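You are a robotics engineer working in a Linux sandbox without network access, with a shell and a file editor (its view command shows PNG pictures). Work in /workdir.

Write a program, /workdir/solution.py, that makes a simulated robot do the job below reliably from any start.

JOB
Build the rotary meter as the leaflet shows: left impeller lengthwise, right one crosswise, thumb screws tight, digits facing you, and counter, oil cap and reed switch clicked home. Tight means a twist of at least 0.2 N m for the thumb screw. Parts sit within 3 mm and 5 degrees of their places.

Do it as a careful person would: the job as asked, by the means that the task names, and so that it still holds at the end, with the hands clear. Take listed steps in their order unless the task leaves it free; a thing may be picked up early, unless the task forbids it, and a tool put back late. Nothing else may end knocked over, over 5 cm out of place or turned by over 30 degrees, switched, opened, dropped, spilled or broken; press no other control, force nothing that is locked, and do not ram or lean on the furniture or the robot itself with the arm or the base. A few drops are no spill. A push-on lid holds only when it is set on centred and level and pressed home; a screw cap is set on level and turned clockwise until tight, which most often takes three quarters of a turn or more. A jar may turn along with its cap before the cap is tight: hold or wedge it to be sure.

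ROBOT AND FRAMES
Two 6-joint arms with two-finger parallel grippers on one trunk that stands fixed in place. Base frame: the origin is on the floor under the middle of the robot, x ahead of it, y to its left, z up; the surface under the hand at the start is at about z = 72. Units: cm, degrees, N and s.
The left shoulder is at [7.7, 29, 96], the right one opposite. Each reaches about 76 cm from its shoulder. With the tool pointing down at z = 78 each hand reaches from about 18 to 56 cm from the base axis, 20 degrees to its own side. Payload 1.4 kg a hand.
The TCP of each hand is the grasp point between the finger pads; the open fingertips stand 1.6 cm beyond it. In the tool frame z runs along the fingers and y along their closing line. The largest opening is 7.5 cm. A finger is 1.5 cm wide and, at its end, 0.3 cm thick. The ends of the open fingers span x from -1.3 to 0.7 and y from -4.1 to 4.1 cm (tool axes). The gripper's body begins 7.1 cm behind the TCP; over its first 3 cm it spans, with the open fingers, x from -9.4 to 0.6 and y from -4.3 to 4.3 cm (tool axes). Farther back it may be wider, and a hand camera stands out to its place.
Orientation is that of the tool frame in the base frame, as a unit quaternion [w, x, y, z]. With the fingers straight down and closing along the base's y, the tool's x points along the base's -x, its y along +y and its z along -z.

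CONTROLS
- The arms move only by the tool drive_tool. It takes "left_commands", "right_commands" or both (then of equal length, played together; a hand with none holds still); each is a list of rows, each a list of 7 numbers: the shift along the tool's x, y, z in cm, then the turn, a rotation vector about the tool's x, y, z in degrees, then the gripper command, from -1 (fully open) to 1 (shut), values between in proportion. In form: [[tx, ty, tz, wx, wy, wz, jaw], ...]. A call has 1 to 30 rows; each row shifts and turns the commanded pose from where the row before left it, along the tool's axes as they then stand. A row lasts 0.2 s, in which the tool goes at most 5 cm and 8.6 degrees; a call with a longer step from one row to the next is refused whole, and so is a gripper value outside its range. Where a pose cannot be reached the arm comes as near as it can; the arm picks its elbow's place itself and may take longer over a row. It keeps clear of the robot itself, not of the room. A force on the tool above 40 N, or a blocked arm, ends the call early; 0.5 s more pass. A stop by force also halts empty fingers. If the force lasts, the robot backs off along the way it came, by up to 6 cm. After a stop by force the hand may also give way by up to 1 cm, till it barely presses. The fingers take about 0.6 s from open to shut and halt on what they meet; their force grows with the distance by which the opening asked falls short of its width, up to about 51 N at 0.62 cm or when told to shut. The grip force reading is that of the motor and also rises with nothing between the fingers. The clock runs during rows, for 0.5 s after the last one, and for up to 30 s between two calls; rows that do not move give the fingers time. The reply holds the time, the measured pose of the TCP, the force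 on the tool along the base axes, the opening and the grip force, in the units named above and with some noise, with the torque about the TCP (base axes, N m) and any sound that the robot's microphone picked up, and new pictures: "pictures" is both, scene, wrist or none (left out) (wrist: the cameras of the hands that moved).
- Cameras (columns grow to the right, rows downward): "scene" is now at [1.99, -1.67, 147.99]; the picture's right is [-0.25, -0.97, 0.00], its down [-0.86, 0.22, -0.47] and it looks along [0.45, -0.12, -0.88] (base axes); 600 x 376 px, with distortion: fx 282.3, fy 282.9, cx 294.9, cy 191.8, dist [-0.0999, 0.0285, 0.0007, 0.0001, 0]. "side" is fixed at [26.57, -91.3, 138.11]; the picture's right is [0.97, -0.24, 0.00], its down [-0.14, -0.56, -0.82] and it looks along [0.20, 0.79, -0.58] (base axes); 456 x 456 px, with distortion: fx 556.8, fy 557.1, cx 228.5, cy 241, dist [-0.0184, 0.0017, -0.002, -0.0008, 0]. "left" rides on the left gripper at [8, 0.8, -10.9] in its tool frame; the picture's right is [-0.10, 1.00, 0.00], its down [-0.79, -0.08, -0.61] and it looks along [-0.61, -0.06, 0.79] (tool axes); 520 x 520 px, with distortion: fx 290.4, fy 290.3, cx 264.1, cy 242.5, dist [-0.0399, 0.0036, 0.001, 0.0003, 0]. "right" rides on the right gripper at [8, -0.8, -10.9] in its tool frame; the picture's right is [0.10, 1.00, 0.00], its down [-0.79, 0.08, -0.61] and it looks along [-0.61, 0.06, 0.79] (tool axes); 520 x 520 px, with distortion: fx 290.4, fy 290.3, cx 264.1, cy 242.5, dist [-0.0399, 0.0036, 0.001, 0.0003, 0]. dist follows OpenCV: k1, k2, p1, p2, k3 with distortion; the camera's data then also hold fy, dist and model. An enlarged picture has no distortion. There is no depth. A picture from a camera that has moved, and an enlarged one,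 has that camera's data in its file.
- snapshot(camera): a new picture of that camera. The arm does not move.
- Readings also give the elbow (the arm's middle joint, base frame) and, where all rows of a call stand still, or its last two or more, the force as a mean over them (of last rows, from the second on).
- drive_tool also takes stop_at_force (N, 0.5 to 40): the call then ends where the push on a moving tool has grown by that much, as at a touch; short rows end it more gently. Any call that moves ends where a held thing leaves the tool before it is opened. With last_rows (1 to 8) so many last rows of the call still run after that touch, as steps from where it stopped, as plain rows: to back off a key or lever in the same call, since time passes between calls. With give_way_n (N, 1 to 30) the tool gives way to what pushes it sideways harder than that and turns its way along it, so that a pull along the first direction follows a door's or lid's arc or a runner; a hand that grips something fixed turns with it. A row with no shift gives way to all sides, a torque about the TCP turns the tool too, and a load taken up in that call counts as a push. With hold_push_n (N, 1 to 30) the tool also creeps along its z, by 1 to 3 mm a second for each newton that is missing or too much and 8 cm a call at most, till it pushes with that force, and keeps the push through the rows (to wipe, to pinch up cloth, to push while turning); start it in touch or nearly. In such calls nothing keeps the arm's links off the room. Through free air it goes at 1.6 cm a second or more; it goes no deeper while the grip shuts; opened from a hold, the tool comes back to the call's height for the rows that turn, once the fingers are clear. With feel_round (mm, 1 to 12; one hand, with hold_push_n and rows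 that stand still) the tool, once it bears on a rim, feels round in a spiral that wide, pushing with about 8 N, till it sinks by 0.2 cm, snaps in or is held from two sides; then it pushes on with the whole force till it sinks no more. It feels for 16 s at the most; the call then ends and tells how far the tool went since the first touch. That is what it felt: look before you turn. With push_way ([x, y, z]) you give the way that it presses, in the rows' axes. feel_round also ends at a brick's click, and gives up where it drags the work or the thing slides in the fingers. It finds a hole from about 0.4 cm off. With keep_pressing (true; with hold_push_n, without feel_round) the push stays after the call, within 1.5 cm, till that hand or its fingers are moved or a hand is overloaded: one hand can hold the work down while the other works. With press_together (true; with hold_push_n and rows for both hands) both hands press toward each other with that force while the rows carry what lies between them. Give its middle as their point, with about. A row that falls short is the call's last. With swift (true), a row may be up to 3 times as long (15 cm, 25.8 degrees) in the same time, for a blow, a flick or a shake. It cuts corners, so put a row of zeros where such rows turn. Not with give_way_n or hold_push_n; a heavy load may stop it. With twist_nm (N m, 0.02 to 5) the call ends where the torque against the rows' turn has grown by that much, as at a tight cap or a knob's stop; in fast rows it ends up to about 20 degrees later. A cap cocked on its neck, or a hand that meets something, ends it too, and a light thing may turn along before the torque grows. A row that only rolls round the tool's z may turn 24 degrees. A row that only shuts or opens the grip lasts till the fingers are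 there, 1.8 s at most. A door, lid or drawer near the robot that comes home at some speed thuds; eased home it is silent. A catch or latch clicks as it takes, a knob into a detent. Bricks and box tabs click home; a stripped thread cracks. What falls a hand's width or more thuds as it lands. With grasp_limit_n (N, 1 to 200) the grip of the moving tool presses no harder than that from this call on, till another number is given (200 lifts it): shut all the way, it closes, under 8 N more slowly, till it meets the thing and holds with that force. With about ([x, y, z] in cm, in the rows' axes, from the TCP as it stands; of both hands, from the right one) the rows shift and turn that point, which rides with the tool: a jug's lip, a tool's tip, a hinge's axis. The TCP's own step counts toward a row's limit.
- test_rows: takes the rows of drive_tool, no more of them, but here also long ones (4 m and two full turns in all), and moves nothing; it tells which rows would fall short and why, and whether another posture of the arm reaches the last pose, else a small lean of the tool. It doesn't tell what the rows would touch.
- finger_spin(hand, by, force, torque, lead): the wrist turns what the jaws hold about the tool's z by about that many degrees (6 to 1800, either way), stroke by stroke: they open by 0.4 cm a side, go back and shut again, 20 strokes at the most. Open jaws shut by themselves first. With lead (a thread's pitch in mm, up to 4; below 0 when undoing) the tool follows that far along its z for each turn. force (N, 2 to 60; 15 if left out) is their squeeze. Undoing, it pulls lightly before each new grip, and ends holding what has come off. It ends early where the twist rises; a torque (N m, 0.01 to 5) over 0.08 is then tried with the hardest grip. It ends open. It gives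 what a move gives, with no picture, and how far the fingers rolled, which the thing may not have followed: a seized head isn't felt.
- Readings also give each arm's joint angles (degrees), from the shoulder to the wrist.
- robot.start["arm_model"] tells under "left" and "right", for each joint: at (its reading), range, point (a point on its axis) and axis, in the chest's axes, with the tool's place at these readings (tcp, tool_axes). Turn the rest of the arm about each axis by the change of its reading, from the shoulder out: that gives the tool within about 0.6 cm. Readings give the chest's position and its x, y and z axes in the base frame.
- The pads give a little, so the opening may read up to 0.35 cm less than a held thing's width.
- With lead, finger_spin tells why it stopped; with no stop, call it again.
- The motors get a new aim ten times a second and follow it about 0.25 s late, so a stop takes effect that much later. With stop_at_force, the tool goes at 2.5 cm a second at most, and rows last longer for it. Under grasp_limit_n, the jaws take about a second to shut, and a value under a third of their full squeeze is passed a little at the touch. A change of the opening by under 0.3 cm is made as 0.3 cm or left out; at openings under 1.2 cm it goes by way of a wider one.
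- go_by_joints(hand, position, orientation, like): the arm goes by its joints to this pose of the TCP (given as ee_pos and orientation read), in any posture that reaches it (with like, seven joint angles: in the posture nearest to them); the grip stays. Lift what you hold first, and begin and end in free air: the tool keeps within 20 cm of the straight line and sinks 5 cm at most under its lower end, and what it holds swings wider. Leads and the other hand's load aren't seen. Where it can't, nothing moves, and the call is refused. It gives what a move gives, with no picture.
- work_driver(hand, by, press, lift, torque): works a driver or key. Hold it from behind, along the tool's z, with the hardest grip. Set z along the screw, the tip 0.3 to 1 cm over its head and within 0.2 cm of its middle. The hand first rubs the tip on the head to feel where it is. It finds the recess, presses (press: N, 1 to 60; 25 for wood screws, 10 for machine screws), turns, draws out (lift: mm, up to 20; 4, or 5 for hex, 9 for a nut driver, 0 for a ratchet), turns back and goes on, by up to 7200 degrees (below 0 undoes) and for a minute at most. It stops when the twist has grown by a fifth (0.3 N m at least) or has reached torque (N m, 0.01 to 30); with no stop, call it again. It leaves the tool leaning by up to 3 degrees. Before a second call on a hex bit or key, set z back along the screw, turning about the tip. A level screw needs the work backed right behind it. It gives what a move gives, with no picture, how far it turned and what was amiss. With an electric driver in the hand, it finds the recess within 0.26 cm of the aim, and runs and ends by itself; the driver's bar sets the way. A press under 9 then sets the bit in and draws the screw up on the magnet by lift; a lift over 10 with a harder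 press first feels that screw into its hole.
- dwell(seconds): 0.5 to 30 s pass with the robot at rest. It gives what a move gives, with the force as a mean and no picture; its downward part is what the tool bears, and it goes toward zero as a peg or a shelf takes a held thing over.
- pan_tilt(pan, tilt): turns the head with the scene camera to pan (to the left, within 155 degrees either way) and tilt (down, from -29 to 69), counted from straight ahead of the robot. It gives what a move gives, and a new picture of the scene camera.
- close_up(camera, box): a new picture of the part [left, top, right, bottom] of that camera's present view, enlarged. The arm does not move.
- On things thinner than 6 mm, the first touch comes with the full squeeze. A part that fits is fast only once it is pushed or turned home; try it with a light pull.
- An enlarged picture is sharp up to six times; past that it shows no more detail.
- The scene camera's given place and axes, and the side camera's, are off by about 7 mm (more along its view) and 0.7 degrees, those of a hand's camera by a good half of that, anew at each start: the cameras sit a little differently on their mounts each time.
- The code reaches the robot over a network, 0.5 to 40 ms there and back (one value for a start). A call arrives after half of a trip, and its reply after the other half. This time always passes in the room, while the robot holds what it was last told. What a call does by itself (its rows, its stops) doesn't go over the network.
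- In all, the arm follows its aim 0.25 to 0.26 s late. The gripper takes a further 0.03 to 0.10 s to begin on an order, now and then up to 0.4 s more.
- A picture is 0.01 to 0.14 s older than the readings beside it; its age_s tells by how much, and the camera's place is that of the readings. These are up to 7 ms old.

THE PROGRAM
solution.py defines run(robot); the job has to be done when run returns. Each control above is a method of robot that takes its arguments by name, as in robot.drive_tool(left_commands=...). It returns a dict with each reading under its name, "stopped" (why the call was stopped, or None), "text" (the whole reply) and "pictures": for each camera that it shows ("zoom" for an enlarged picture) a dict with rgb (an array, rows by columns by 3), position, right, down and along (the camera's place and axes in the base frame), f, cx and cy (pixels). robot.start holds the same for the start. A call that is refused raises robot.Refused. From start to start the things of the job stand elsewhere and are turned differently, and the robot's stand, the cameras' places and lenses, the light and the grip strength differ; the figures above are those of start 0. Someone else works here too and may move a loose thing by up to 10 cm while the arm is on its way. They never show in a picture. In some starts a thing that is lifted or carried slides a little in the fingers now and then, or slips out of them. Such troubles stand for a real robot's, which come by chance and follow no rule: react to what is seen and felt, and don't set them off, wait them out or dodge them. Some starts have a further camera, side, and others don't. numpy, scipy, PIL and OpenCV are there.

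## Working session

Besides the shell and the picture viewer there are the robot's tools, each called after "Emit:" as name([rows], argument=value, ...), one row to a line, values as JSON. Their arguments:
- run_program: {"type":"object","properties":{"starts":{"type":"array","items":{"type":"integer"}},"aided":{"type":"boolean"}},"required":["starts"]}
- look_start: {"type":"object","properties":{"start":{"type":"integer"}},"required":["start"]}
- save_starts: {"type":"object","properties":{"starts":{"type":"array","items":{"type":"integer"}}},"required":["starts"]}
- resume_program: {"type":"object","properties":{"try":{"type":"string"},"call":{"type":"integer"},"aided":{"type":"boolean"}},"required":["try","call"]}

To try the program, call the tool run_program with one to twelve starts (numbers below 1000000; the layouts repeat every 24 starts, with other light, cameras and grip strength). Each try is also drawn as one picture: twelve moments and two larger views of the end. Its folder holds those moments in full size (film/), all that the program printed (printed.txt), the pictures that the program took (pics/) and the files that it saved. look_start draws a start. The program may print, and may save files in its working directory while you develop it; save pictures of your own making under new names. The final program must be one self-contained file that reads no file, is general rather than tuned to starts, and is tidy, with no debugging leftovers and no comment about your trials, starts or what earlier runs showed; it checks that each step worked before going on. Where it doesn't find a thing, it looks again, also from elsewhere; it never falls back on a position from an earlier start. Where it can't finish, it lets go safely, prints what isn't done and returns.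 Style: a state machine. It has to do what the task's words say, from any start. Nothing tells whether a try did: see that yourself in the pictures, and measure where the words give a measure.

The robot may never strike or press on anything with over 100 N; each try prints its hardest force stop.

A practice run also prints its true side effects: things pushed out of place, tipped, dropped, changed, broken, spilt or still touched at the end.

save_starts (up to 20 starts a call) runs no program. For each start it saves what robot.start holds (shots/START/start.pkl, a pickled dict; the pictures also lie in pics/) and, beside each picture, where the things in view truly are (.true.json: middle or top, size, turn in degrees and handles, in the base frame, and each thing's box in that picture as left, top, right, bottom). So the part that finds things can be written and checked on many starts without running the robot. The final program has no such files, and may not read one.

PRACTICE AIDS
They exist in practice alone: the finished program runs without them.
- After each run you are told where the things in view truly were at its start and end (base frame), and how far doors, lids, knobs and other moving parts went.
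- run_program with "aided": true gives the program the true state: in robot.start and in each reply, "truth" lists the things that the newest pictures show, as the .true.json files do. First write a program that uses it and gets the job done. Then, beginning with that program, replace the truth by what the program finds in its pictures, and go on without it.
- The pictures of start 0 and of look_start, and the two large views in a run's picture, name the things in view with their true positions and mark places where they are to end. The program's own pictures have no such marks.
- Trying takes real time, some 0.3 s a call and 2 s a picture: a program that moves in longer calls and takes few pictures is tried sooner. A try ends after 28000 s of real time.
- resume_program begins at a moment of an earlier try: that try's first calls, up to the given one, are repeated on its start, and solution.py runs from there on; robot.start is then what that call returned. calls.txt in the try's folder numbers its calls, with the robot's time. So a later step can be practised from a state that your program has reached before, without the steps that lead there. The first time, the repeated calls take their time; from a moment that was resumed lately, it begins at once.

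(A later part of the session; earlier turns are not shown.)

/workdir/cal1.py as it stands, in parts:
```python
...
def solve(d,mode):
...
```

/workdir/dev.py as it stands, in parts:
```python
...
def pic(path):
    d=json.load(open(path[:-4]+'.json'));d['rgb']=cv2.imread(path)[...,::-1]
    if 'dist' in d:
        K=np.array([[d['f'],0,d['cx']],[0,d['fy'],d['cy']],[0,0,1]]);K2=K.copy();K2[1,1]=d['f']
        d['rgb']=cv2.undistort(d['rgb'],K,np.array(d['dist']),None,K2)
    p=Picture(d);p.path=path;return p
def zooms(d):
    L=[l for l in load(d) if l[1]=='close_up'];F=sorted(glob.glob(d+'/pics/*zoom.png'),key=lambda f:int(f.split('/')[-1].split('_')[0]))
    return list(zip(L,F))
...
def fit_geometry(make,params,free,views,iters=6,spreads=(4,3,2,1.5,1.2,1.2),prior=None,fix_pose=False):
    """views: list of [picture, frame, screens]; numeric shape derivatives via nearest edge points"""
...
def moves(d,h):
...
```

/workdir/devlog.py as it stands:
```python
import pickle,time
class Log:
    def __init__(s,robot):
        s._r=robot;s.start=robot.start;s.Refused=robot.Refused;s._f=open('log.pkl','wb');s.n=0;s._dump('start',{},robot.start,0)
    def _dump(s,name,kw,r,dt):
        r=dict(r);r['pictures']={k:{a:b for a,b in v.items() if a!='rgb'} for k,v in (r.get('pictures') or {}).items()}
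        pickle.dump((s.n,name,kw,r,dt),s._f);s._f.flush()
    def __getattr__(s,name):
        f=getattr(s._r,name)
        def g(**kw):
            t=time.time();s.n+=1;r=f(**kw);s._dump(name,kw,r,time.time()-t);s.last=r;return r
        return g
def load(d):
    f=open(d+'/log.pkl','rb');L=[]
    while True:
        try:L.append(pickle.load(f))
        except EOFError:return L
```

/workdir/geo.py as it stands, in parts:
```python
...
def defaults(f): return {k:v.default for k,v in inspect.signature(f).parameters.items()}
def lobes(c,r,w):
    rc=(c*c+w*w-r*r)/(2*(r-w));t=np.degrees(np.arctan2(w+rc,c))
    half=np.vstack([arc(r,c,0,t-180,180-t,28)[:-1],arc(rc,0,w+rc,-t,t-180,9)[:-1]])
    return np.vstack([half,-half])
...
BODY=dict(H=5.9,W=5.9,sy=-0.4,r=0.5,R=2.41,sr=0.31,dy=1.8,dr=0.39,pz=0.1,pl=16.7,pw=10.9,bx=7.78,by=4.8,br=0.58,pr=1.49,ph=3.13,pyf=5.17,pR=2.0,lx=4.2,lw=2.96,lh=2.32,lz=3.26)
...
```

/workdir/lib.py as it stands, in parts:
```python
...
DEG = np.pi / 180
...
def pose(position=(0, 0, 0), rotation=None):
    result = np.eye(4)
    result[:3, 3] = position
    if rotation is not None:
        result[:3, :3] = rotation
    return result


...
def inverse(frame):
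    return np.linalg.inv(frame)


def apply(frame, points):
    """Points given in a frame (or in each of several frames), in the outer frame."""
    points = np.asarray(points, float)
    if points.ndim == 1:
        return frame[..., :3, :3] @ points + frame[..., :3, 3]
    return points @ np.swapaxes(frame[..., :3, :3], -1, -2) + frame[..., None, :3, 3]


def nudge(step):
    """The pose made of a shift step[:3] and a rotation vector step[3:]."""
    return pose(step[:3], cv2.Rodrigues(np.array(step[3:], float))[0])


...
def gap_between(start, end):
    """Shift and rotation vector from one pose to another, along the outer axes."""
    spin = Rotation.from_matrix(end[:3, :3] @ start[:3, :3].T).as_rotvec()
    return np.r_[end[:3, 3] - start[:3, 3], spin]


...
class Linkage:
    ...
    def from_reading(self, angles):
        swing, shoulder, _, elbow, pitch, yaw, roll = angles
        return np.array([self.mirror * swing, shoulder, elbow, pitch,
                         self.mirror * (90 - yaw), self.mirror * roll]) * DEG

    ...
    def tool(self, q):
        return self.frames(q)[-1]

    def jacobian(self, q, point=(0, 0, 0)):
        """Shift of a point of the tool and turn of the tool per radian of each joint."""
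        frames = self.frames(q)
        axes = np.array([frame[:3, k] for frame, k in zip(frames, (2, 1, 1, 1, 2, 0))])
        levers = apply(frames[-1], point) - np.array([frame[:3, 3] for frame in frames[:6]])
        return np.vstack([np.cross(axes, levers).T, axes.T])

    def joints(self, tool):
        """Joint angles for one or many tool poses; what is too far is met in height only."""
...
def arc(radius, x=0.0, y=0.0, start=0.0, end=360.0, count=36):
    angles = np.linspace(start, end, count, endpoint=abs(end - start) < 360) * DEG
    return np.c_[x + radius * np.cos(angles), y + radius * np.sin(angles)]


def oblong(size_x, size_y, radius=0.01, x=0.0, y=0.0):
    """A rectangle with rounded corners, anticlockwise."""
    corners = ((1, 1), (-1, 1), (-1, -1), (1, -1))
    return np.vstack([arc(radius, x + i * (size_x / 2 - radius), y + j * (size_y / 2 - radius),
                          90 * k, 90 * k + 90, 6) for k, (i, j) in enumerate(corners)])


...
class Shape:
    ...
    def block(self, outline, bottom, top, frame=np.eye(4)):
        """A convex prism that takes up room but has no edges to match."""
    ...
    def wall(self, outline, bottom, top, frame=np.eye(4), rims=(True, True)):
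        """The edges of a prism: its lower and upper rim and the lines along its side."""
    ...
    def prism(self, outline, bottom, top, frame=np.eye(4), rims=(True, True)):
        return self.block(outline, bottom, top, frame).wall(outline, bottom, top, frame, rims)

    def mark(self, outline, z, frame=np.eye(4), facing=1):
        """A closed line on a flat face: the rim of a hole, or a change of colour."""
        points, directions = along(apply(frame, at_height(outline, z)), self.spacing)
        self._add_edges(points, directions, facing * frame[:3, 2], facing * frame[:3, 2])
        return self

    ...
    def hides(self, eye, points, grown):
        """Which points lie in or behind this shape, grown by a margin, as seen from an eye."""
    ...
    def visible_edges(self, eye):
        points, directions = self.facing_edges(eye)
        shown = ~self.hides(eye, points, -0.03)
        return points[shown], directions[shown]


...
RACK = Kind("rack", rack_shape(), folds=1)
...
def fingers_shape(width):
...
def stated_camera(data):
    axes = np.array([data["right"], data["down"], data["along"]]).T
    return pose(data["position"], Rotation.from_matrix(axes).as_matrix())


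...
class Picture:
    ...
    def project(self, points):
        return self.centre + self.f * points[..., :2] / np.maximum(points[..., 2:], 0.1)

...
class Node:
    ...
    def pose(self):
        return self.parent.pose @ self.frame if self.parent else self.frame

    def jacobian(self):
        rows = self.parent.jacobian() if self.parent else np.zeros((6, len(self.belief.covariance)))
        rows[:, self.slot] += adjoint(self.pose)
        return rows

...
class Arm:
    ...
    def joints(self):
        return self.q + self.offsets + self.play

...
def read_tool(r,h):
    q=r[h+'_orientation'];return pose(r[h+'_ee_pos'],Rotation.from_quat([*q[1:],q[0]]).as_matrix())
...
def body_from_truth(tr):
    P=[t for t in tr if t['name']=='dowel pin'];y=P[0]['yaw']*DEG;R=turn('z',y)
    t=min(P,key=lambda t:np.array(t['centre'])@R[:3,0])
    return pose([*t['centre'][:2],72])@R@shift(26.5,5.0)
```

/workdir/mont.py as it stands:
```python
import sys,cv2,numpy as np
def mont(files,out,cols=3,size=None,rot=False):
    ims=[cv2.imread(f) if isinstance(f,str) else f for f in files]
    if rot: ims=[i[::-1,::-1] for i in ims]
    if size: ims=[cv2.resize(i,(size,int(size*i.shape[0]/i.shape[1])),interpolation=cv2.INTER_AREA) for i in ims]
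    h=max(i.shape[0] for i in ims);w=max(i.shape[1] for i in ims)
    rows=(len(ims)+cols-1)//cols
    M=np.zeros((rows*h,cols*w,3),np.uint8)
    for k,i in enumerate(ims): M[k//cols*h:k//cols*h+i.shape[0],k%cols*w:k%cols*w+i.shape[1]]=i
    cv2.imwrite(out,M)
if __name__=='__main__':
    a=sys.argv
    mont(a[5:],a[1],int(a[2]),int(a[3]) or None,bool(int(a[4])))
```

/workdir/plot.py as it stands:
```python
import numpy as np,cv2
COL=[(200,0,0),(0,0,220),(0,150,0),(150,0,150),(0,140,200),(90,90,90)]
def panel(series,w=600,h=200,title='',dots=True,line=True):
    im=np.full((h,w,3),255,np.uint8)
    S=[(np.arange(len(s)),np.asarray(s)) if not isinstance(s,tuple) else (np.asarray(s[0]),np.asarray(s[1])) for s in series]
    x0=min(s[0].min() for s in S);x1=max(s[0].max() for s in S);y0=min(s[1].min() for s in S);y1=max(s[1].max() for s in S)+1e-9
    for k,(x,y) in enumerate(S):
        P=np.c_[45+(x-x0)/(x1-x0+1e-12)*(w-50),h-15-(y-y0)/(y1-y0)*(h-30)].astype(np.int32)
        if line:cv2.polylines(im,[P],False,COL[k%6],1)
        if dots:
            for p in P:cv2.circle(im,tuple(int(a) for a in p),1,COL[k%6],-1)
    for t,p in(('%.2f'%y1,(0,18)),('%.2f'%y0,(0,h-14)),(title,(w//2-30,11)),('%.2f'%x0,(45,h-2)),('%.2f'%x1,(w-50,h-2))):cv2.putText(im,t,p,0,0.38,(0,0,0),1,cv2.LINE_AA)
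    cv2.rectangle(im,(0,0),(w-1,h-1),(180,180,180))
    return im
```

Emit:
run_program(starts=[0,1], aided=true)

```text
start 0: the program ran to its end; ended at 110 s after 116 calls; force stops 0; side effects: none; picture: runs/012_start0/film.png
truly, at the start (base frame, cm): impeller middle [55.5, 15.0, 77.6], turned -65.0 degrees; dowel pin middle [41.5, 16.0, 74.2], turned -90.0 degrees; ball bearing middle [64.5, 17.8, 72.6], turned -167.0 degrees; timing gear middle [28.4, -3.6, 72.7], turned 30.0 degrees; impeller middle [55.5, 6.0, 77.6], turned -125.0 degrees; dowel pin middle [41.5, 10.5, 74.2], turned -90.0 degrees; ball bearing middle [28.6, 16.5, 72.6], turned 9.0 degrees; timing gear middle [34.8, 16.7, 72.7], turned -134.0 degrees; head plate middle [52.8, -30.2, 72.7], turned -105.0 degrees; magnet coupling middle [56.5, 0.0, 72.6], turned -107.0 degrees; gear cover middle [38.9, -30.9, 74.4], turned 86.0 degrees; thumb screw middle [48.1, 14.8, 76.6], turned -90.0 degrees; thumb screw middle [48.4, 1.4, 73.5], turned 74.0 degrees; oil cap middle [29.6, -14.9, 72.9], turned 25.0 degrees; counter middle [30.8, -41.9, 73.8], turned -8.0 degrees; reed switch middle [40.5, 1.7, 74.0], turned -144.0 degrees
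truly, at the end (base frame, cm): impeller middle [55.5, 15.0, 77.6], turned -65.0 degrees; dowel pin middle [41.5, 16.0, 74.2], turned -90.0 degrees; ball bearing middle [64.5, 17.8, 72.6], turned -167.0 degrees; timing gear middle [28.4, -3.6, 72.7], turned 30.0 degrees; impeller middle [55.5, 6.0, 77.6], turned -125.0 degrees; dowel pin middle [41.5, 10.5, 74.2], turned -90.0 degrees; ball bearing middle [28.6, 16.5, 72.6], turned 9.0 degrees; timing gear middle [34.8, 16.7, 72.7], turned -134.0 degrees; head plate middle [52.8, -30.2, 72.7], turned -105.0 degrees; magnet coupling middle [56.5, 0.0, 72.6], turned -107.0 degrees; gear cover middle [38.9, -30.9, 74.4], turned 86.0 degrees; thumb screw middle [48.1, 14.8, 76.6], turned -90.0 degrees; thumb screw middle [48.4, 1.4, 73.5], turned 74.0 degrees; oil cap middle [29.6, -14.9, 72.9], turned 25.0 degrees; counter middle [30.8, -41.9, 73.8], turned -8.0 degrees; reed switch middle [40.5, 1.7, 74.0], turned -144.0 degrees

start 1: the program crashed; ended at 92 s after 53 calls; force stops 0; side effects: none; picture: runs/012_start1/film.png
truly, at the start (base frame, cm): impeller middle [70.3, 3.5, 73.1], turned 110.0 degrees; dowel pin middle [46.5, 6.0, 74.2], turned -90.0 degrees; ball bearing middle [35.5, -20.8, 72.6], turned 26.0 degrees; timing gear middle [37.6, -14.4, 72.7], turned 39.0 degrees; impeller middle [63.4, -15.0, 73.1], turned 16.0 degrees; dowel pin middle [46.5, 0.5, 74.2], turned -90.0 degrees; ball bearing middle [34.1, -26.0, 72.6], turned 32.0 degrees; timing gear middle [61.1, -25.7, 72.7], turned -54.0 degrees; head plate middle [49.6, -43.2, 72.7], turned 78.0 degrees; magnet coupling middle [39.7, 0.8, 72.6], turned 57.0 degrees; gear cover middle [43.5, -25.9, 74.5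], turned 99.0 degrees; thumb screw middle [53.1, 4.8, 76.6], turned -90.0 degrees; thumb screw middle [52.6, -9.8, 72.8], turned -70.0 degrees; oil cap middle [32.1, -31.6, 72.9], turned -141.0 degrees; counter middle [39.4, -44.4, 73.8], turned 164.0 degrees; reed switch middle [41.3, -7.6, 74.0], turned 81.0 degrees
truly, at the end (base frame, cm): impeller middle [70.3, 3.5, 73.1], turned 110.0 degrees; dowel pin middle [46.5, 6.0, 74.2], turned -90.0 degrees; ball bearing middle [35.5, -20.8, 72.6], turned 26.0 degrees; timing gear middle [37.6, -14.4, 72.7], turned 39.0 degrees; impeller middle [63.4, -15.0, 73.1], turned 16.0 degrees; dowel pin middle [46.5, 0.5, 74.2], turned -90.0 degrees; ball bearing middle [34.1, -26.0, 72.6], turned 32.0 degrees; timing gear middle [61.1, -25.7, 72.7], turned -54.0 degrees; head plate middle [49.6, -43.2, 72.7], turned 78.0 degrees; magnet coupling middle [39.7, 0.8, 72.6], turned 57.0 degrees; gear cover middle [43.5, -25.9, 74.5], turned 99.0 degrees; thumb screw middle [53.1, 4.8, 76.6], turned -90.0 degrees; thumb screw middle [52.6, -9.8, 72.8], turned -70.0 degrees; oil cap middle [32.1, -31.6, 72.9], turned -141.0 degrees; counter middle [39.4, -44.4, 73.8], turned 164.0 degrees; reed switch middle [41.3, -7.6, 74.0], turned 81.0 degrees
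Traceback (most recent call last):
  File "solution.py", line 1110, in run
    both([[e-d-.15*np.sign(d)*H,e-d/2,e,e,e,g+S],[g+S+lag]*6])
    ~~~~^^^^^^^^^^^^^^^^^^^^^^^^^^^^^^^^^^^^^^^^^^^^^^^^^^^^^^
  File "solution.py", line 1098, in both
    return robot.drive_tool(**kw)
           ~~~~~~~~~~~~~~~~^^^^^^
  File "solution.py", line 1046, in g
    t=time.time();s.n+=1;r=f(**kw);s._dump(name,kw,r,time.time()-t);s.last=r;return r
                           ~^^^^^^
Refused: row 1 steps farther than a row can; nothing moved
```

```bash
cd /workdir; cat > /tmp/a.py <<'E'
from dev import *
from plot import panel
ims=[]
for h,js in(('left',(1,2,3,4)),('right',(0,1,2,3))):
  M=moves('runs/012_start0',h)[1:]
  JA=np.array([m['k'].from_reading(m['r'][h+'_joint angles'])/DEG for m in M]);A=np.array([m['A'][-1] for m in M])
  ims+=[panel([A[:,j],JA[:,j]],title=h+' j%d'%(j+1),w=800,h=230) for j in js]
mont(ims,'/tmp/m.png',2)
E
./py /tmp/a.py
```

```text
(no output)
```

View /tmp/m.png

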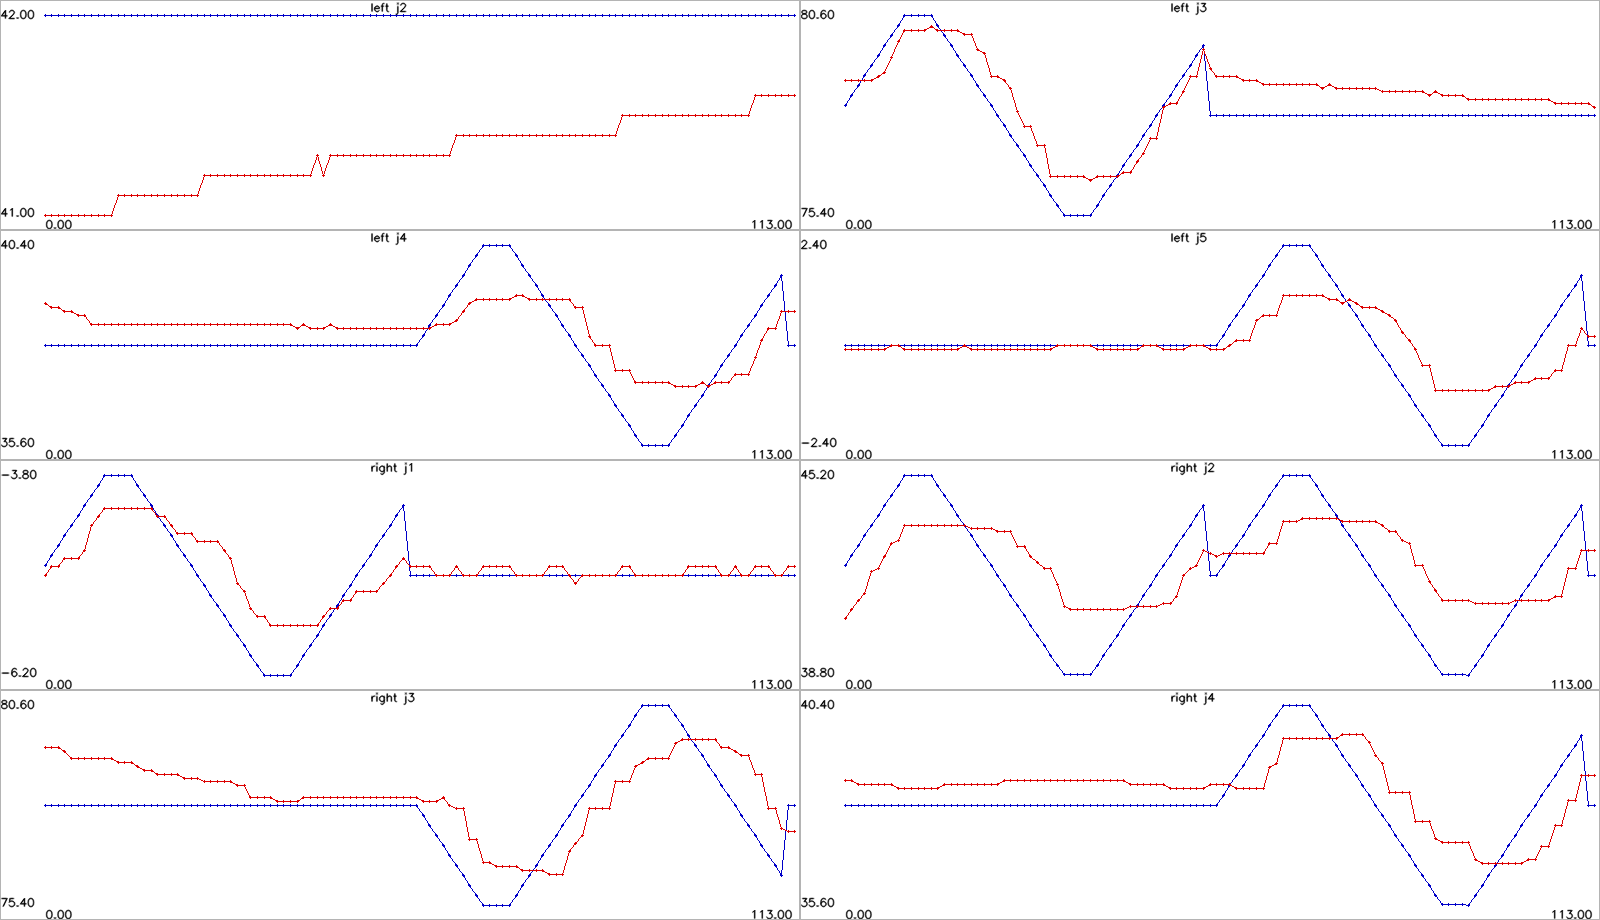

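```bash
cd /workdir && cat > /tmp/a.py <<'E'
from dev import *
from plot import panel
ims=[]
for h in('left','right'):
  M=moves('runs/012_start1',h)
  JA=np.array([m['k'].from_reading(m['r'][h+'_joint angles'])/DEG for m in M]);A=np.array([m['A'][-2] for m in M])
  ims+=[panel([(A[1:,j]-JA[:-1,j],JA[1:,j]-JA[:-1,j])],title=h+' j%d'%(j+1),w=320,h=300,line=False) for j in range(5)]
mont(ims,'/tmp/m.png',5)
E
./py /tmp/a.py
```

```text
(no output)
```

View /tmp/m.png

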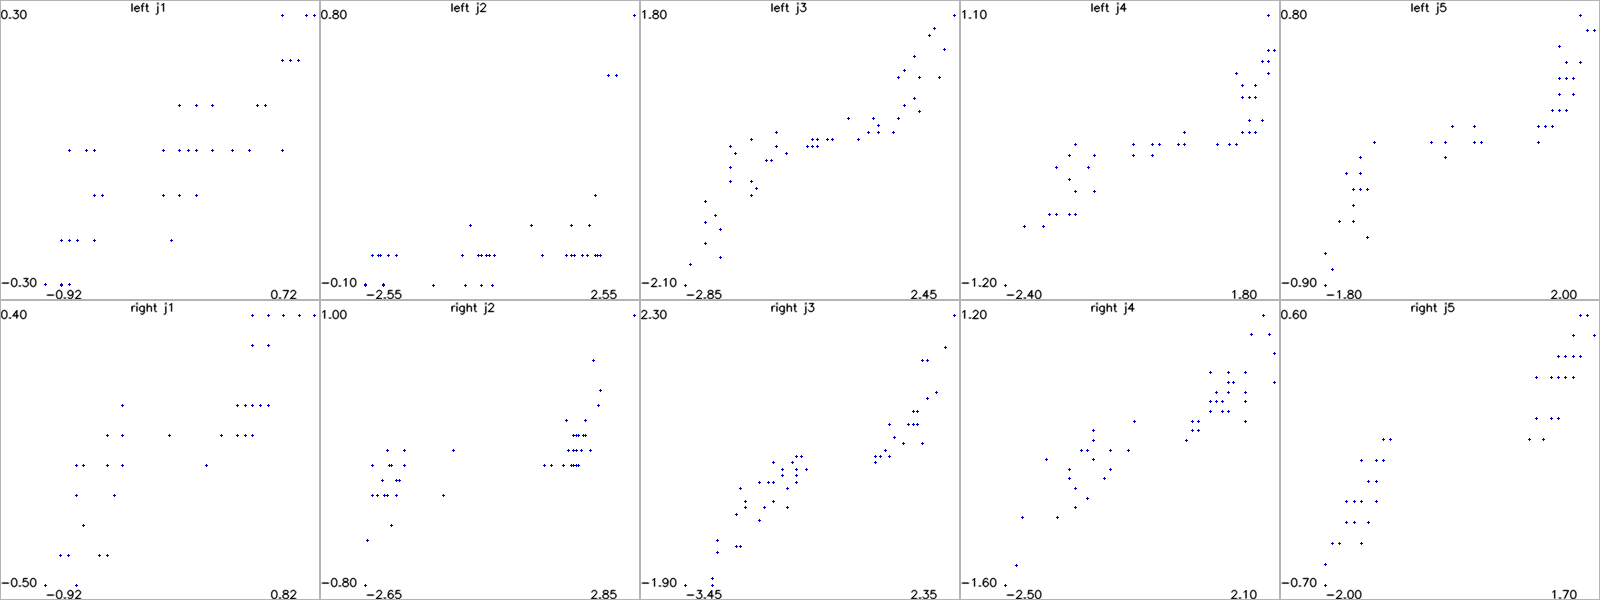

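```bash
cd /workdir && cat >> dev.py <<'E'
def fits(d):
    f=open(d+'/fits.pkl','rb');L=[]
    while True:
        try:L.append(pickle.load(f))
        except EOFError:return L
E
cat > /tmp/a.py <<'E'
from geo import *
from scipy.optimize import least_squares
np.set_printoptions(formatter={'float':lambda x:'%5.2f'%x})
d='runs/011_start0';L=load(d);B=body_from_truth(L[0][3]['truth'])
for h in('left','right'):
    M=moves(d,h);k=M[0]['k'];O=[]
    X=inverse(read_tool(L[0][3],h))@stated_camera(L[0][3]['pictures'][h])
    for f in fits(d):
        if f['cam']==h and f['name']=='body':
            m=[m for m in M if m['n']<f['n']][-1];qj=k.from_reading(m['r'][h+'_joint angles']);qc=k.joints(stated_camera(L[f['n']][3]['pictures']['zoom'])@inverse(X))
            O.append(dict(n=f['n'],q=qj,lag=m['A'][-1]-qj/DEG,C=B@inverse(f['frame']),dq=(qc-qj)/DEG,free=abs(m['A'][-1]-qj/DEG).max()<2.6))
    def res(x,all=False):
        R=np.array([gap_between(k.tool(o['q']+x[:6]*DEG),pose(x[12:])@o['C']@inverse(X@nudge(x[6:12]*[1,1,1,DEG,DEG,DEG]))) for o in O if all or o['free']])
        return R if all else np.r_[(R/[.1,.1,.1,.004,.004,.004]).ravel(),x/np.r_[[3]*6,[.4]*6,.3,.3,.3]]
    x=least_squares(res,np.zeros(15)).x;print(h,x)
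    for o,r in zip(O,res(x,True)): print(o['n'],'lag',o['lag'][:5],'res',r[:3],'dq',np.linalg.solve(k.jacobian(o['q']),r)/DEG)
E
./py /tmp/a.py
```

```text
left [ 0.34  0.46  0.08 -0.17 -0.45  0.23  0.61 -0.09 -0.45  0.20  0.14 -0.06  0.04 -0.16 -0.02]
10 lag [-0.06  1.38  0.43 -0.69 -1.14] res [ 0.05 -0.03  0.00] dq [-0.04  0.07 -0.11 -0.03  0.19 -0.10]
13 lag [-0.30  1.17 -0.52  0.71  1.25] res [ 0.01  0.00  0.05] dq [ 0.02 -0.05 -0.03  0.08  0.05 -0.35]
36 lag [-0.28  0.97 -1.27  0.07  1.08] res [ 0.08  0.11 -0.01] dq [ 0.15 -0.02  0.06 -0.03 -0.06  0.11]
38 lag [-0.26  1.23  0.67 -2.10  1.01] res [ 0.05  0.09 -0.08] dq [ 0.11  0.09 -0.01  0.03 -0.05  0.13]
47 lag [-0.26 -2.66  0.14  0.41  0.93] res [ 0.01  0.02 -0.18] dq [ 0.02  0.19  0.04 -0.11  0.01 -0.03]
52 lag [ 0.32  1.47  0.62 -1.81  0.86] res [-0.09 -0.07  0.02] dq [-0.11 -0.12  0.21 -0.18 -0.05  0.09]
54 lag [ 0.32  4.37 -6.58  6.39  1.16] res [ 0.01 -0.05  0.03] dq [-0.01 -0.03  0.04 -0.14 -0.14  0.19]
57 lag [ 0.12  0.50 -9.35  7.30  0.66] res [-0.15 -0.11 -0.17] dq [-0.19  0.15  0.11 -0.17 -0.07  0.13]
86 lag [-0.03 -3.11  0.91 -1.97 -1.00] res [ 0.00  0.11 -0.28] dq [ 0.02 -0.08  0.73 -0.44  0.20  0.00]
88 lag [ 0.42 -2.63 -0.31 -1.46 -1.00] res [-0.13 -0.03 -0.32] dq [-0.19  0.07  0.51 -0.35  0.20  0.22]
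93 lag [ 0.22 -2.72  0.40 -1.53 -0.96] res [-0.18 -0.07 -0.30] dq [-0.24  0.04  0.53 -0.36  0.24  0.01]
98 lag [ 0.35  1.65  1.73 -2.69  1.22] res [-0.11 -0.10 -0.04] dq [-0.15 -0.03  0.16 -0.17  0.00  0.01]
100 lag [ 0.15  2.35 -0.07 -0.79  1.92] res [-0.11 -0.08  0.03] dq [-0.11 -0.11  0.15 -0.06 -0.09  0.10]
103 lag [-0.05 -1.26 -5.37  3.98  0.92] res [-0.21 -0.09 -0.28] dq [-0.19  0.13  0.31 -0.24 -0.05 -0.02]
right [-0.54  1.36 -1.54  2.94  1.47  0.58  0.14  0.31 -0.10  0.57  0.20  0.14 -0.66  0.33  0.01]
17 lag [ 0.24  1.24  1.18 -1.43 -1.19] res [ 0.02 -0.15 -0.03] dq [-0.15 -0.01  0.07  0.03 -0.16  0.11]
20 lag [ 0.59  1.35 -1.23  0.96  1.08] res [ 0.09 -0.13 -0.03] dq [-0.23 -0.05  0.15 -0.24  0.00  0.09]
122 lag [-0.37  1.40  0.89 -1.47 -0.98] res [ 0.06  0.05  0.15] dq [-0.03 -0.05 -0.27  0.17  0.16 -0.26]
124 lag [-0.57  1.30  1.41 -1.75 -0.97] res [-0.01  0.02  0.12] dq [-0.03 -0.11 -0.10  0.16  0.24 -0.29]
130 lag [-0.37 -2.05  0.81  0.85  1.02] res [-0.03  0.02 -0.13] dq [ 0.05  0.17 -0.02 -0.05  0.01 -0.15]
139 lag [-0.37 -1.87  0.51 -1.12  1.07] res [-0.03 -0.07 -0.11] dq [-0.05  0.12  0.01  0.04  0.02 -0.13]
148 lag [-0.27 -1.89  0.43 -0.92  1.02] res [-0.00 -0.03 -0.09] dq [-0.01  0.15 -0.07  0.05 -0.03 -0.10]
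151 lag [-0.35  2.69  1.83 -2.41 -0.93] res [ 0.03  0.07  0.26] dq [ 0.01 -0.24 -0.17  0.22  0.18 -0.31]
153 lag [-1.15  3.89 -0.77  0.49  0.57] res [ 0.19 -0.24  0.26] dq [-0.36 -0.27 -0.11  0.18  0.09 -0.36]
156 lag [-1.15  4.21 -13.64 10.76  0.77] res [-0.01 -0.28 -0.18] dq [-0.35  0.03  0.28 -0.07  0.26 -0.30]
181 lag [-0.54  1.19  1.09 -1.40 -1.22] res [-0.01  0.06  0.11] dq [ 0.05  0.04 -0.35  0.38  0.08 -0.17]
183 lag [-0.48  1.58  0.86 -0.93  0.96] res [ 0.05 -0.01  0.18] dq [-0.04 -0.09 -0.27  0.33  0.01 -0.01]
192 lag [-0.28 -2.10  0.36 -0.53  1.14] res [-0.01  0.02 -0.04] dq [-0.02  0.13 -0.15  0.11  0.14 -0.13]
194 lag [-0.28 -2.10  0.36 -0.53 -1.16] res [-0.03  0.04 -0.03] dq [-0.02  0.13 -0.19  0.17  0.21 -0.20]
197 lag [-0.22  2.36  1.10 -1.63 -1.17] res [ 0.00  0.06  0.18] dq [ 0.11 -0.33  0.18 -0.11 -0.10 -0.06]
199 lag [-0.52  1.76  1.70 -2.33 -0.47] res [ 0.07  0.09  0.32] dq [ 0.13 -0.48  0.12 -0.08 -0.18 -0.14]
202 lag [-0.42 -3.05 -1.27  1.98 -0.47] res [ 0.01  0.07 -0.07] dq [ 0.06  0.24 -0.25  0.11  0.04 -0.07]
225 lag [ 0.49 -2.46  0.57 -1.03 -1.23] res [-0.03  0.01 -0.12] dq [-0.03  0.03  0.21 -0.23  0.15  0.14]
227 lag [ 0.49  1.11  0.29 -0.86 -1.12] res [-0.04  0.02 -0.12] dq [ 0.06 -0.29  0.80 -0.84 -0.07  0.19]
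234 lag [ 0.49 -2.61 -0.31  1.30 -0.99] res [-0.05  0.02 -0.10] dq [-0.00 -0.09  0.38 -0.40  0.10  0.26]
243 lag [ 0.39 -2.41 -0.31 -0.65 -1.19] res [-0.12 -0.04 -0.18] dq [-0.01  0.01  0.39 -0.22  0.09  0.11]
248 lag [ 0.33  1.78  1.18 -2.49 -1.07] res [ 0.05 -0.00 -0.11] dq [-0.03  0.18 -0.05 -0.19 -0.06  0.23]
250 lag [ 0.23  1.38  1.68 -2.59 -0.67] res [ 0.04 -0.01 -0.07] dq [ 0.00  0.14 -0.07 -0.13 -0.15  0.39]
253 lag [ 0.23 -3.64  0.18  1.17 -0.57] res [-0.10 -0.03 -0.06] dq [ 0.02 -0.51  1.07 -0.90 -0.01  0.21]
```

```bash
cd /workdir && cat > /tmp/a.py <<'E'
from dev import *
np.set_printoptions(formatter={'float':lambda x:'%6.2f'%x})
h='right';M=moves('runs/012_start1',h)[2:];k=M[0]['k']
Q=np.array([k.from_reading(m['r'][h+'_joint angles'])/DEG for m in M]);E=np.array([m['A'][-1] for m in M])-Q
W=np.array([np.r_[m['r'][h+'_ft_force'],m['r'][h+'_wrist_torque']] for m in M])
X=np.c_[E,np.ones(len(E))];A=np.linalg.lstsq(X,W)[0];print(A.T,(W-X@A).std(0))
J=k.jacobian(Q.mean(0)*DEG)/np.c_[[100,100,100,1,1,1]]
print(J);print(-J.T@A.T)
print(np.linalg.inv(J.T))
E
./py /tmp/a.py
```

```text
[[  0.40  -2.02   2.53   0.16  -0.18  -0.55  -0.16]
 [ -1.54   0.16  -0.22  -0.13   0.12  -0.13   0.14]
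 [ -0.11   0.79   0.87  -0.08  -0.06  -0.08   0.07]
 [ -0.00   0.00   0.00  -0.01  -0.07  -0.03  -0.01]
 [  0.01   0.00  -0.00  -0.06   0.00  -0.01   0.00]
 [  0.00  -0.00  -0.00   0.01  -0.02   0.06   0.01]] [  1.55   0.36   0.49   0.02   0.03   0.02]
[[  0.04  -0.12  -0.31  -0.24   0.01   0.00]
 [  0.48   0.01   0.03   0.02   0.17   0.04]
 [ -0.00  -0.46  -0.28  -0.04   0.00   0.00]
 [  0.00   0.09   0.09   0.09   0.93   0.35]
 [  0.00   1.00   1.00   1.00  -0.08  -0.01]
 [  1.00   0.00   0.00   0.00   0.35  -0.94]]
[[  0.72   0.00   0.01   0.05  -0.03   0.02  -0.07]
 [  0.01   0.12   0.71   0.05  -0.05  -0.09   0.01]
 [  0.13  -0.41   1.05   0.09  -0.07  -0.18  -0.03]
 [  0.12  -0.46   0.65   0.10  -0.04  -0.12  -0.04]
 [  0.25  -0.00   0.00   0.02   0.05   0.04  -0.02]
 [  0.07  -0.00  -0.00   0.01  -0.00   0.08   0.00]]
[[  0.19   4.01  -6.95   2.94  -0.06   0.17]
 [  2.14  -0.36   0.62  -0.30  -0.74   2.01]
 [  0.00  -1.20  -2.05   3.25  -0.00   0.00]
 [ -0.37   0.08  -0.15   0.15   1.06   0.00]
 [  0.03   0.91  -1.76   1.84  -0.09  -0.00]
 [ -0.04   0.01  -0.03   0.03   0.36  -0.97]]
```

```bash
cd /workdir && cat >> dev.py <<'E'
KIND={k.name:k for k in list(globals().values()) if isinstance(k,Kind)}
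@functools.cache
def zoomfiles(d): return {l[0]:f for l,f in zooms(d)}
def screens_of(f): return [(fingers_shape(w) if n=='fingers' else KIND[n].shape,T) for n,T,w in f['scr']]
def views(ds,name,least=.3,cam=None):
    return [[pic(zoomfiles(d)[f['n']]),f['frame'],screens_of(f)] for d in ds for f in fits(d) if f['name']==name and f['match']>least]
def overlay(p,shape,T,scr,im=None,col=(255,0,255)):
    if im is None: im=np.ascontiguousarray(p.rgb[...,::-1].astype(np.uint8))
    P,D=shape.visible_edges(inverse(T)[:3,3])
    for s2,T2 in scr:
        if len(P):P=P[~s2.hides(inverse(T2)[:3,3],apply(inverse(T2)@T,P),0.04)]
    for u,v in p.project(apply(T,P)):
        if abs(u)+abs(v)<1e4: cv2.circle(im,(int(u*16),int(v*16)),12,col,-1,cv2.LINE_AA,4)
    return im
def show(d,ns,cols=4,size=None):
    F=fits(d);ims=[]
    for n in ns:
        p=pic(zoomfiles(d)[n]);im=np.ascontiguousarray(p.rgb[...,::-1].astype(np.uint8))
        for k,f in enumerate([f for f in F if f['n']==n]): overlay(p,fingers_shape(f['w']) if f['name']=='fingers' else KIND[f['name']].shape,f['frame'],screens_of(f),im,[(255,0,255),(0,255,0),(0,0,255),(255,255,0)][k%4])
        if im.shape[0]==im.shape[1]: im=np.ascontiguousarray(im[::-1,::-1])
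        cv2.putText(im,str(n),(5,22),0,.7,(0,0,255),2);ims.append(im)
    mont(ims,'/tmp/m.png',min(cols,len(ims)),size)
E
cat > sh.py <<'E'
from dev import *
a=sys.argv;show(glob.glob('runs/'+a[1].replace('_','_start'))[0],[int(x) for x in a[3:]],5 if int(a[2])<370 else 4,int(a[2]))
E
./py sh.py 011_0 440 23 34 38 57 70 88 120 227
```

```text
(no output)
```

View /tmp/m.png

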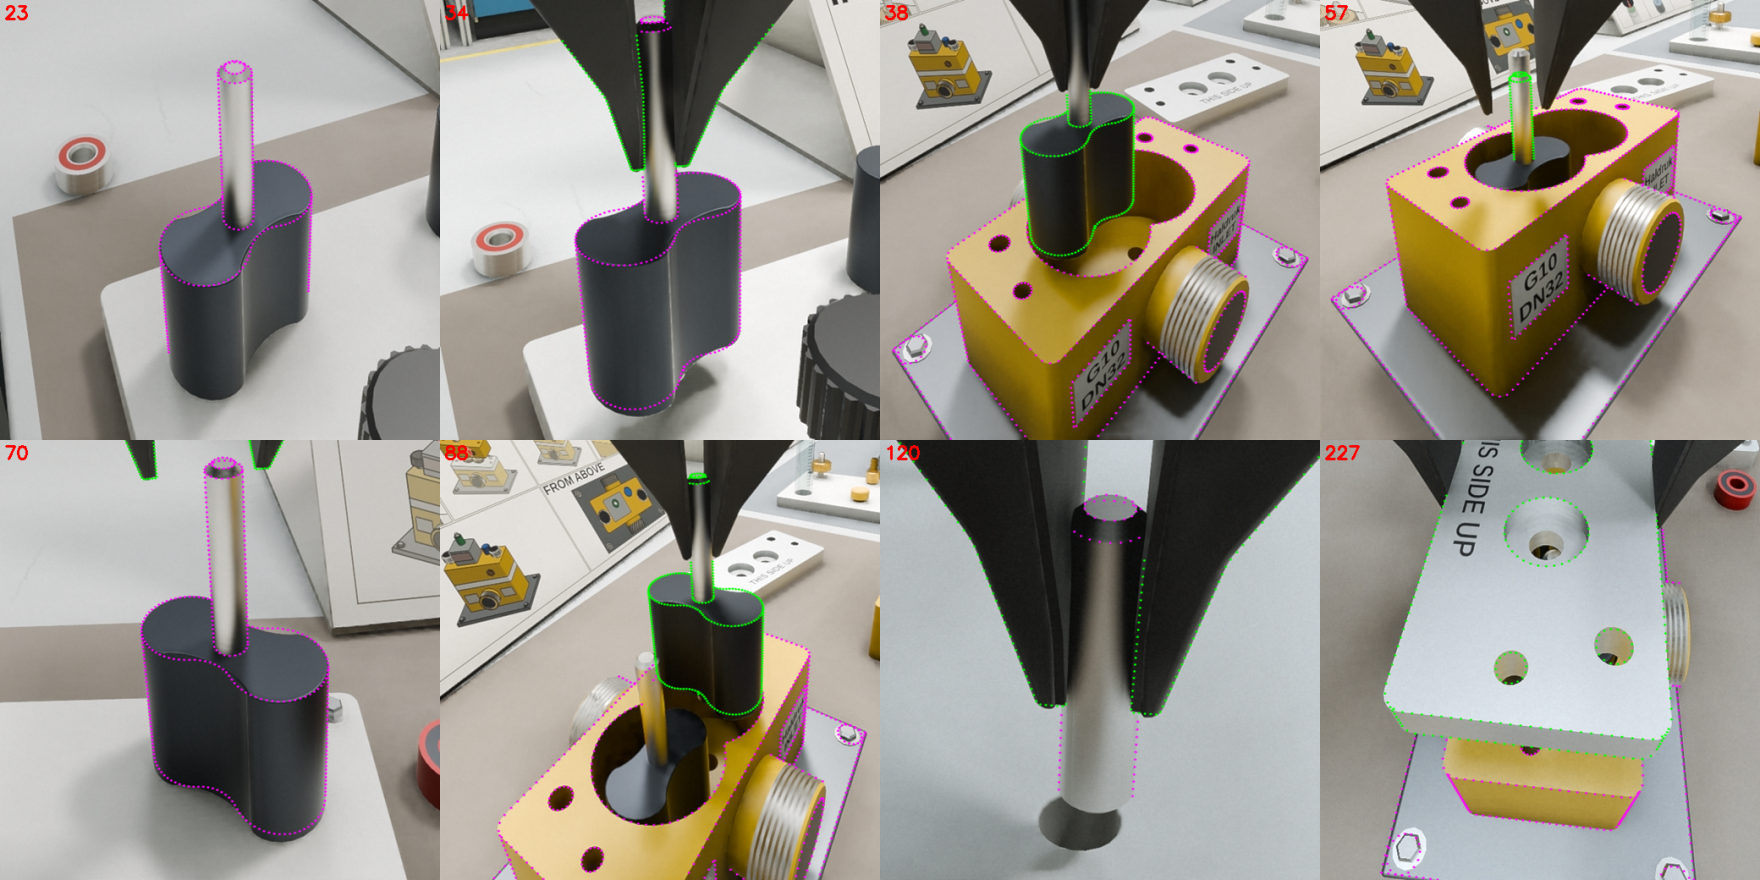

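```bash
cd /workdir && cat > /tmp/a.py <<'E'
from geo import *
V=views(['runs/011_start0'],'impeller',.5);V=[v for v in V if len(v)]
V=[v for v,f in zip(V,[f for f in fits('runs/011_start0') if f['name']=='impeller' and f['match']>.5]) if f['n'] not in(54,57,100,103)]
for v in V: v[2]=[x for x in v[2] if x[0] is not RACK.shape]
def imp(c=1.18,r=1.12,w=.74,z0=.8,z1=4.9,sr=.39,ch=.15,tr=.24,f=.3):
    xm=c-np.sqrt(r*r-w*w);t=np.degrees(np.arcsin(w/r))
    half=np.vstack([arc(r,c,0,t-180,180-t,32),np.c_[np.linspace(xm,-xm,3)[1:2],[w]]])
    s=Shape(0.12).wall(np.vstack([half,-half]),z0,z1).block(oblong(2*c,2*w),z0,z1)
    for k in(-1,1): s.block(arc(r,k*c),z0,z1)
    return s.prism(arc(sr),z1,9.5-ch).mark(arc(tr),9.5)
def imp0(c=1.18,r=1.12,w=.74,z0=.8,z1=4.9,sr=.39,ch=.15,tr=.24):
    s=Shape(0.12).wall(lobes(c,r,w),z0,z1).block(oblong(2*c,2*w),z0,z1)
    for k in(-1,1): s.block(arc(r,k*c),z0,z1)
    return s.prism(arc(sr),z1,9.5-ch).mark(arc(tr),9.5)
for mk in(imp,imp0):
    P=fit_geometry(mk,defaults(mk),['c','r','w','z1','sr','ch','tr'],V,iters=10,spreads=(6,5,4,3,3,2,2,1.5,1.2))
mont([overlay(v[0],mk(**P),v[1],v[2])[::-1,::-1] for v in (V[1],V[3],V[7],V[9])],'/tmp/m.png',4,440)
V=views(['runs/011_start0'],'dowel pin',.5)
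def dw(r=.4,ch=.15,tr=.25): return Shape(0.1).prism(arc(r),ch,3.6-ch).mark(arc(tr),3.6)
fit_geometry(dw,defaults(dw),['r','ch','tr'],V)
V=views(['runs/011_start0'],'head plate',.5)
fit_geometry(plate,defaults(plate),['r','cb','sr','dr','sy','dy','W','h'],V)
V=views(['runs/011_start0'],'body',.7)[::2]
fit_geometry(body,dict(BODY,a=1.6,sx=5.3,dx=4.6),['W','sy','r','R','sr','dy','dr','pz','pl','pw','sx','dx','a','pr','pR','pyf','ph','lw','lh','lz','lx'],V,spreads=(2,1.5,1.2))
E
./py /tmp/a.py
```

```text
match 0.70 c=1.233, r=1.072, w=0.753, z1=4.884, sr=0.391, ch=0.150, tr=0.250
match 0.70 c=1.245, r=1.070, w=0.732, z1=4.879, sr=0.392, ch=0.151, tr=0.251
match 0.68 r=0.398, ch=0.152, tr=0.251
match 0.90 r=0.423, cb=1.141, sr=0.362, dr=0.432, sy=-0.398, dy=1.797, W=5.913, h=1.384
match 0.87 W=5.915, sy=-0.392, r=0.470, R=2.410, sr=0.306, dy=1.801, dr=0.395, pz=0.101, pl=16.713, pw=10.943, sx=5.297, dx=4.596, a=1.605, pr=1.488, pR=2.021, pyf=5.174, ph=3.115, lw=2.896, lh=2.301, lz=3.238, lx=4.177
```

View /tmp/m.png

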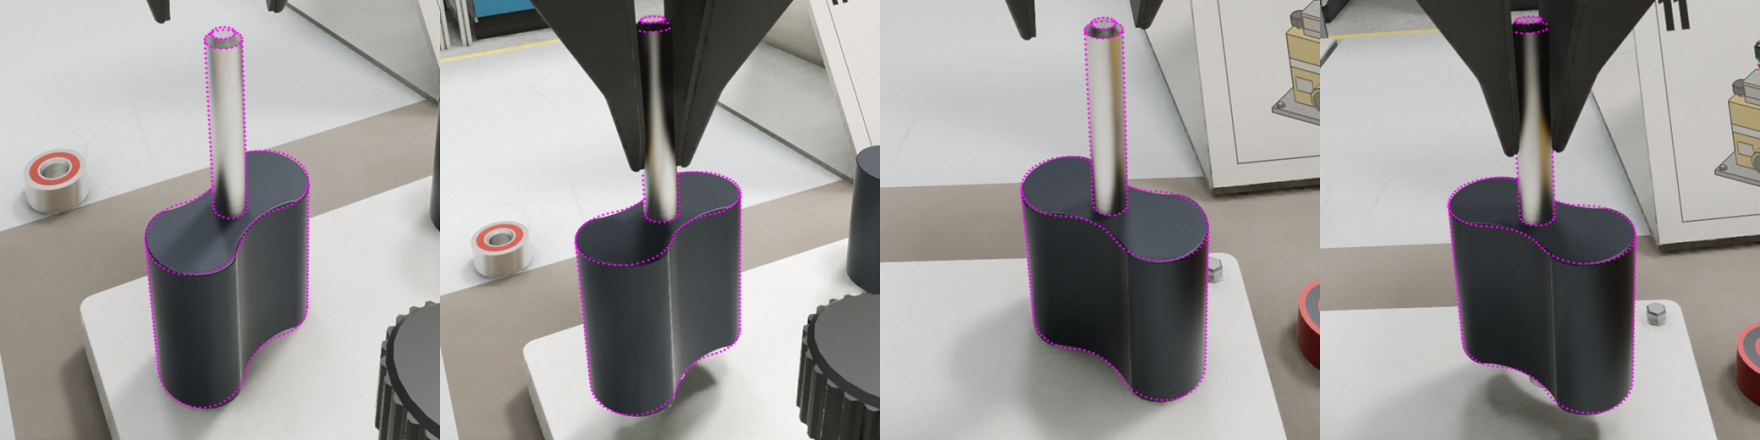

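```bash
cd /workdir && python3 - <<'E'
s=open('/tmp/a.py').read()
s=s[:s.index('def imp(')]+'''
def imp(R=1.56,off=.03,z0=.8,z1=4.88):
    t=np.linspace(0,np.pi/2,21)[:-1];r=R/4
    epi=(5*r*np.exp(1j*t)-r*np.exp(5j*t))*np.exp(-1j*np.pi/4);hyp=(3*r*np.exp(1j*t)+r*np.exp(-3j*t))*np.exp(1j*np.pi/4)
    z=np.r_[epi,hyp[::2]];z=np.r_[z,-z];z=z-off*z/abs(z)
    s=Shape(0.12).wall(np.c_[z.real,z.imag],z0,z1).block(oblong(2.4,1.5),z0,z1)
    for k in(-1,1): s.block(arc(1.1,k*1.2),z0,z1)
    return s.prism(arc(.39),z1,9.35).mark(arc(.25),9.5)
P=fit_geometry(imp,defaults(imp),['R','off','z1'],V,iters=12,spreads=(6,5,4,3,3,2,2,1.5,1.2))
'''
open('/tmp/a.py','w').write(s)
E
./py /tmp/a.py
```

```text
match 0.84 R=1.547, off=0.028, z1=4.872
```

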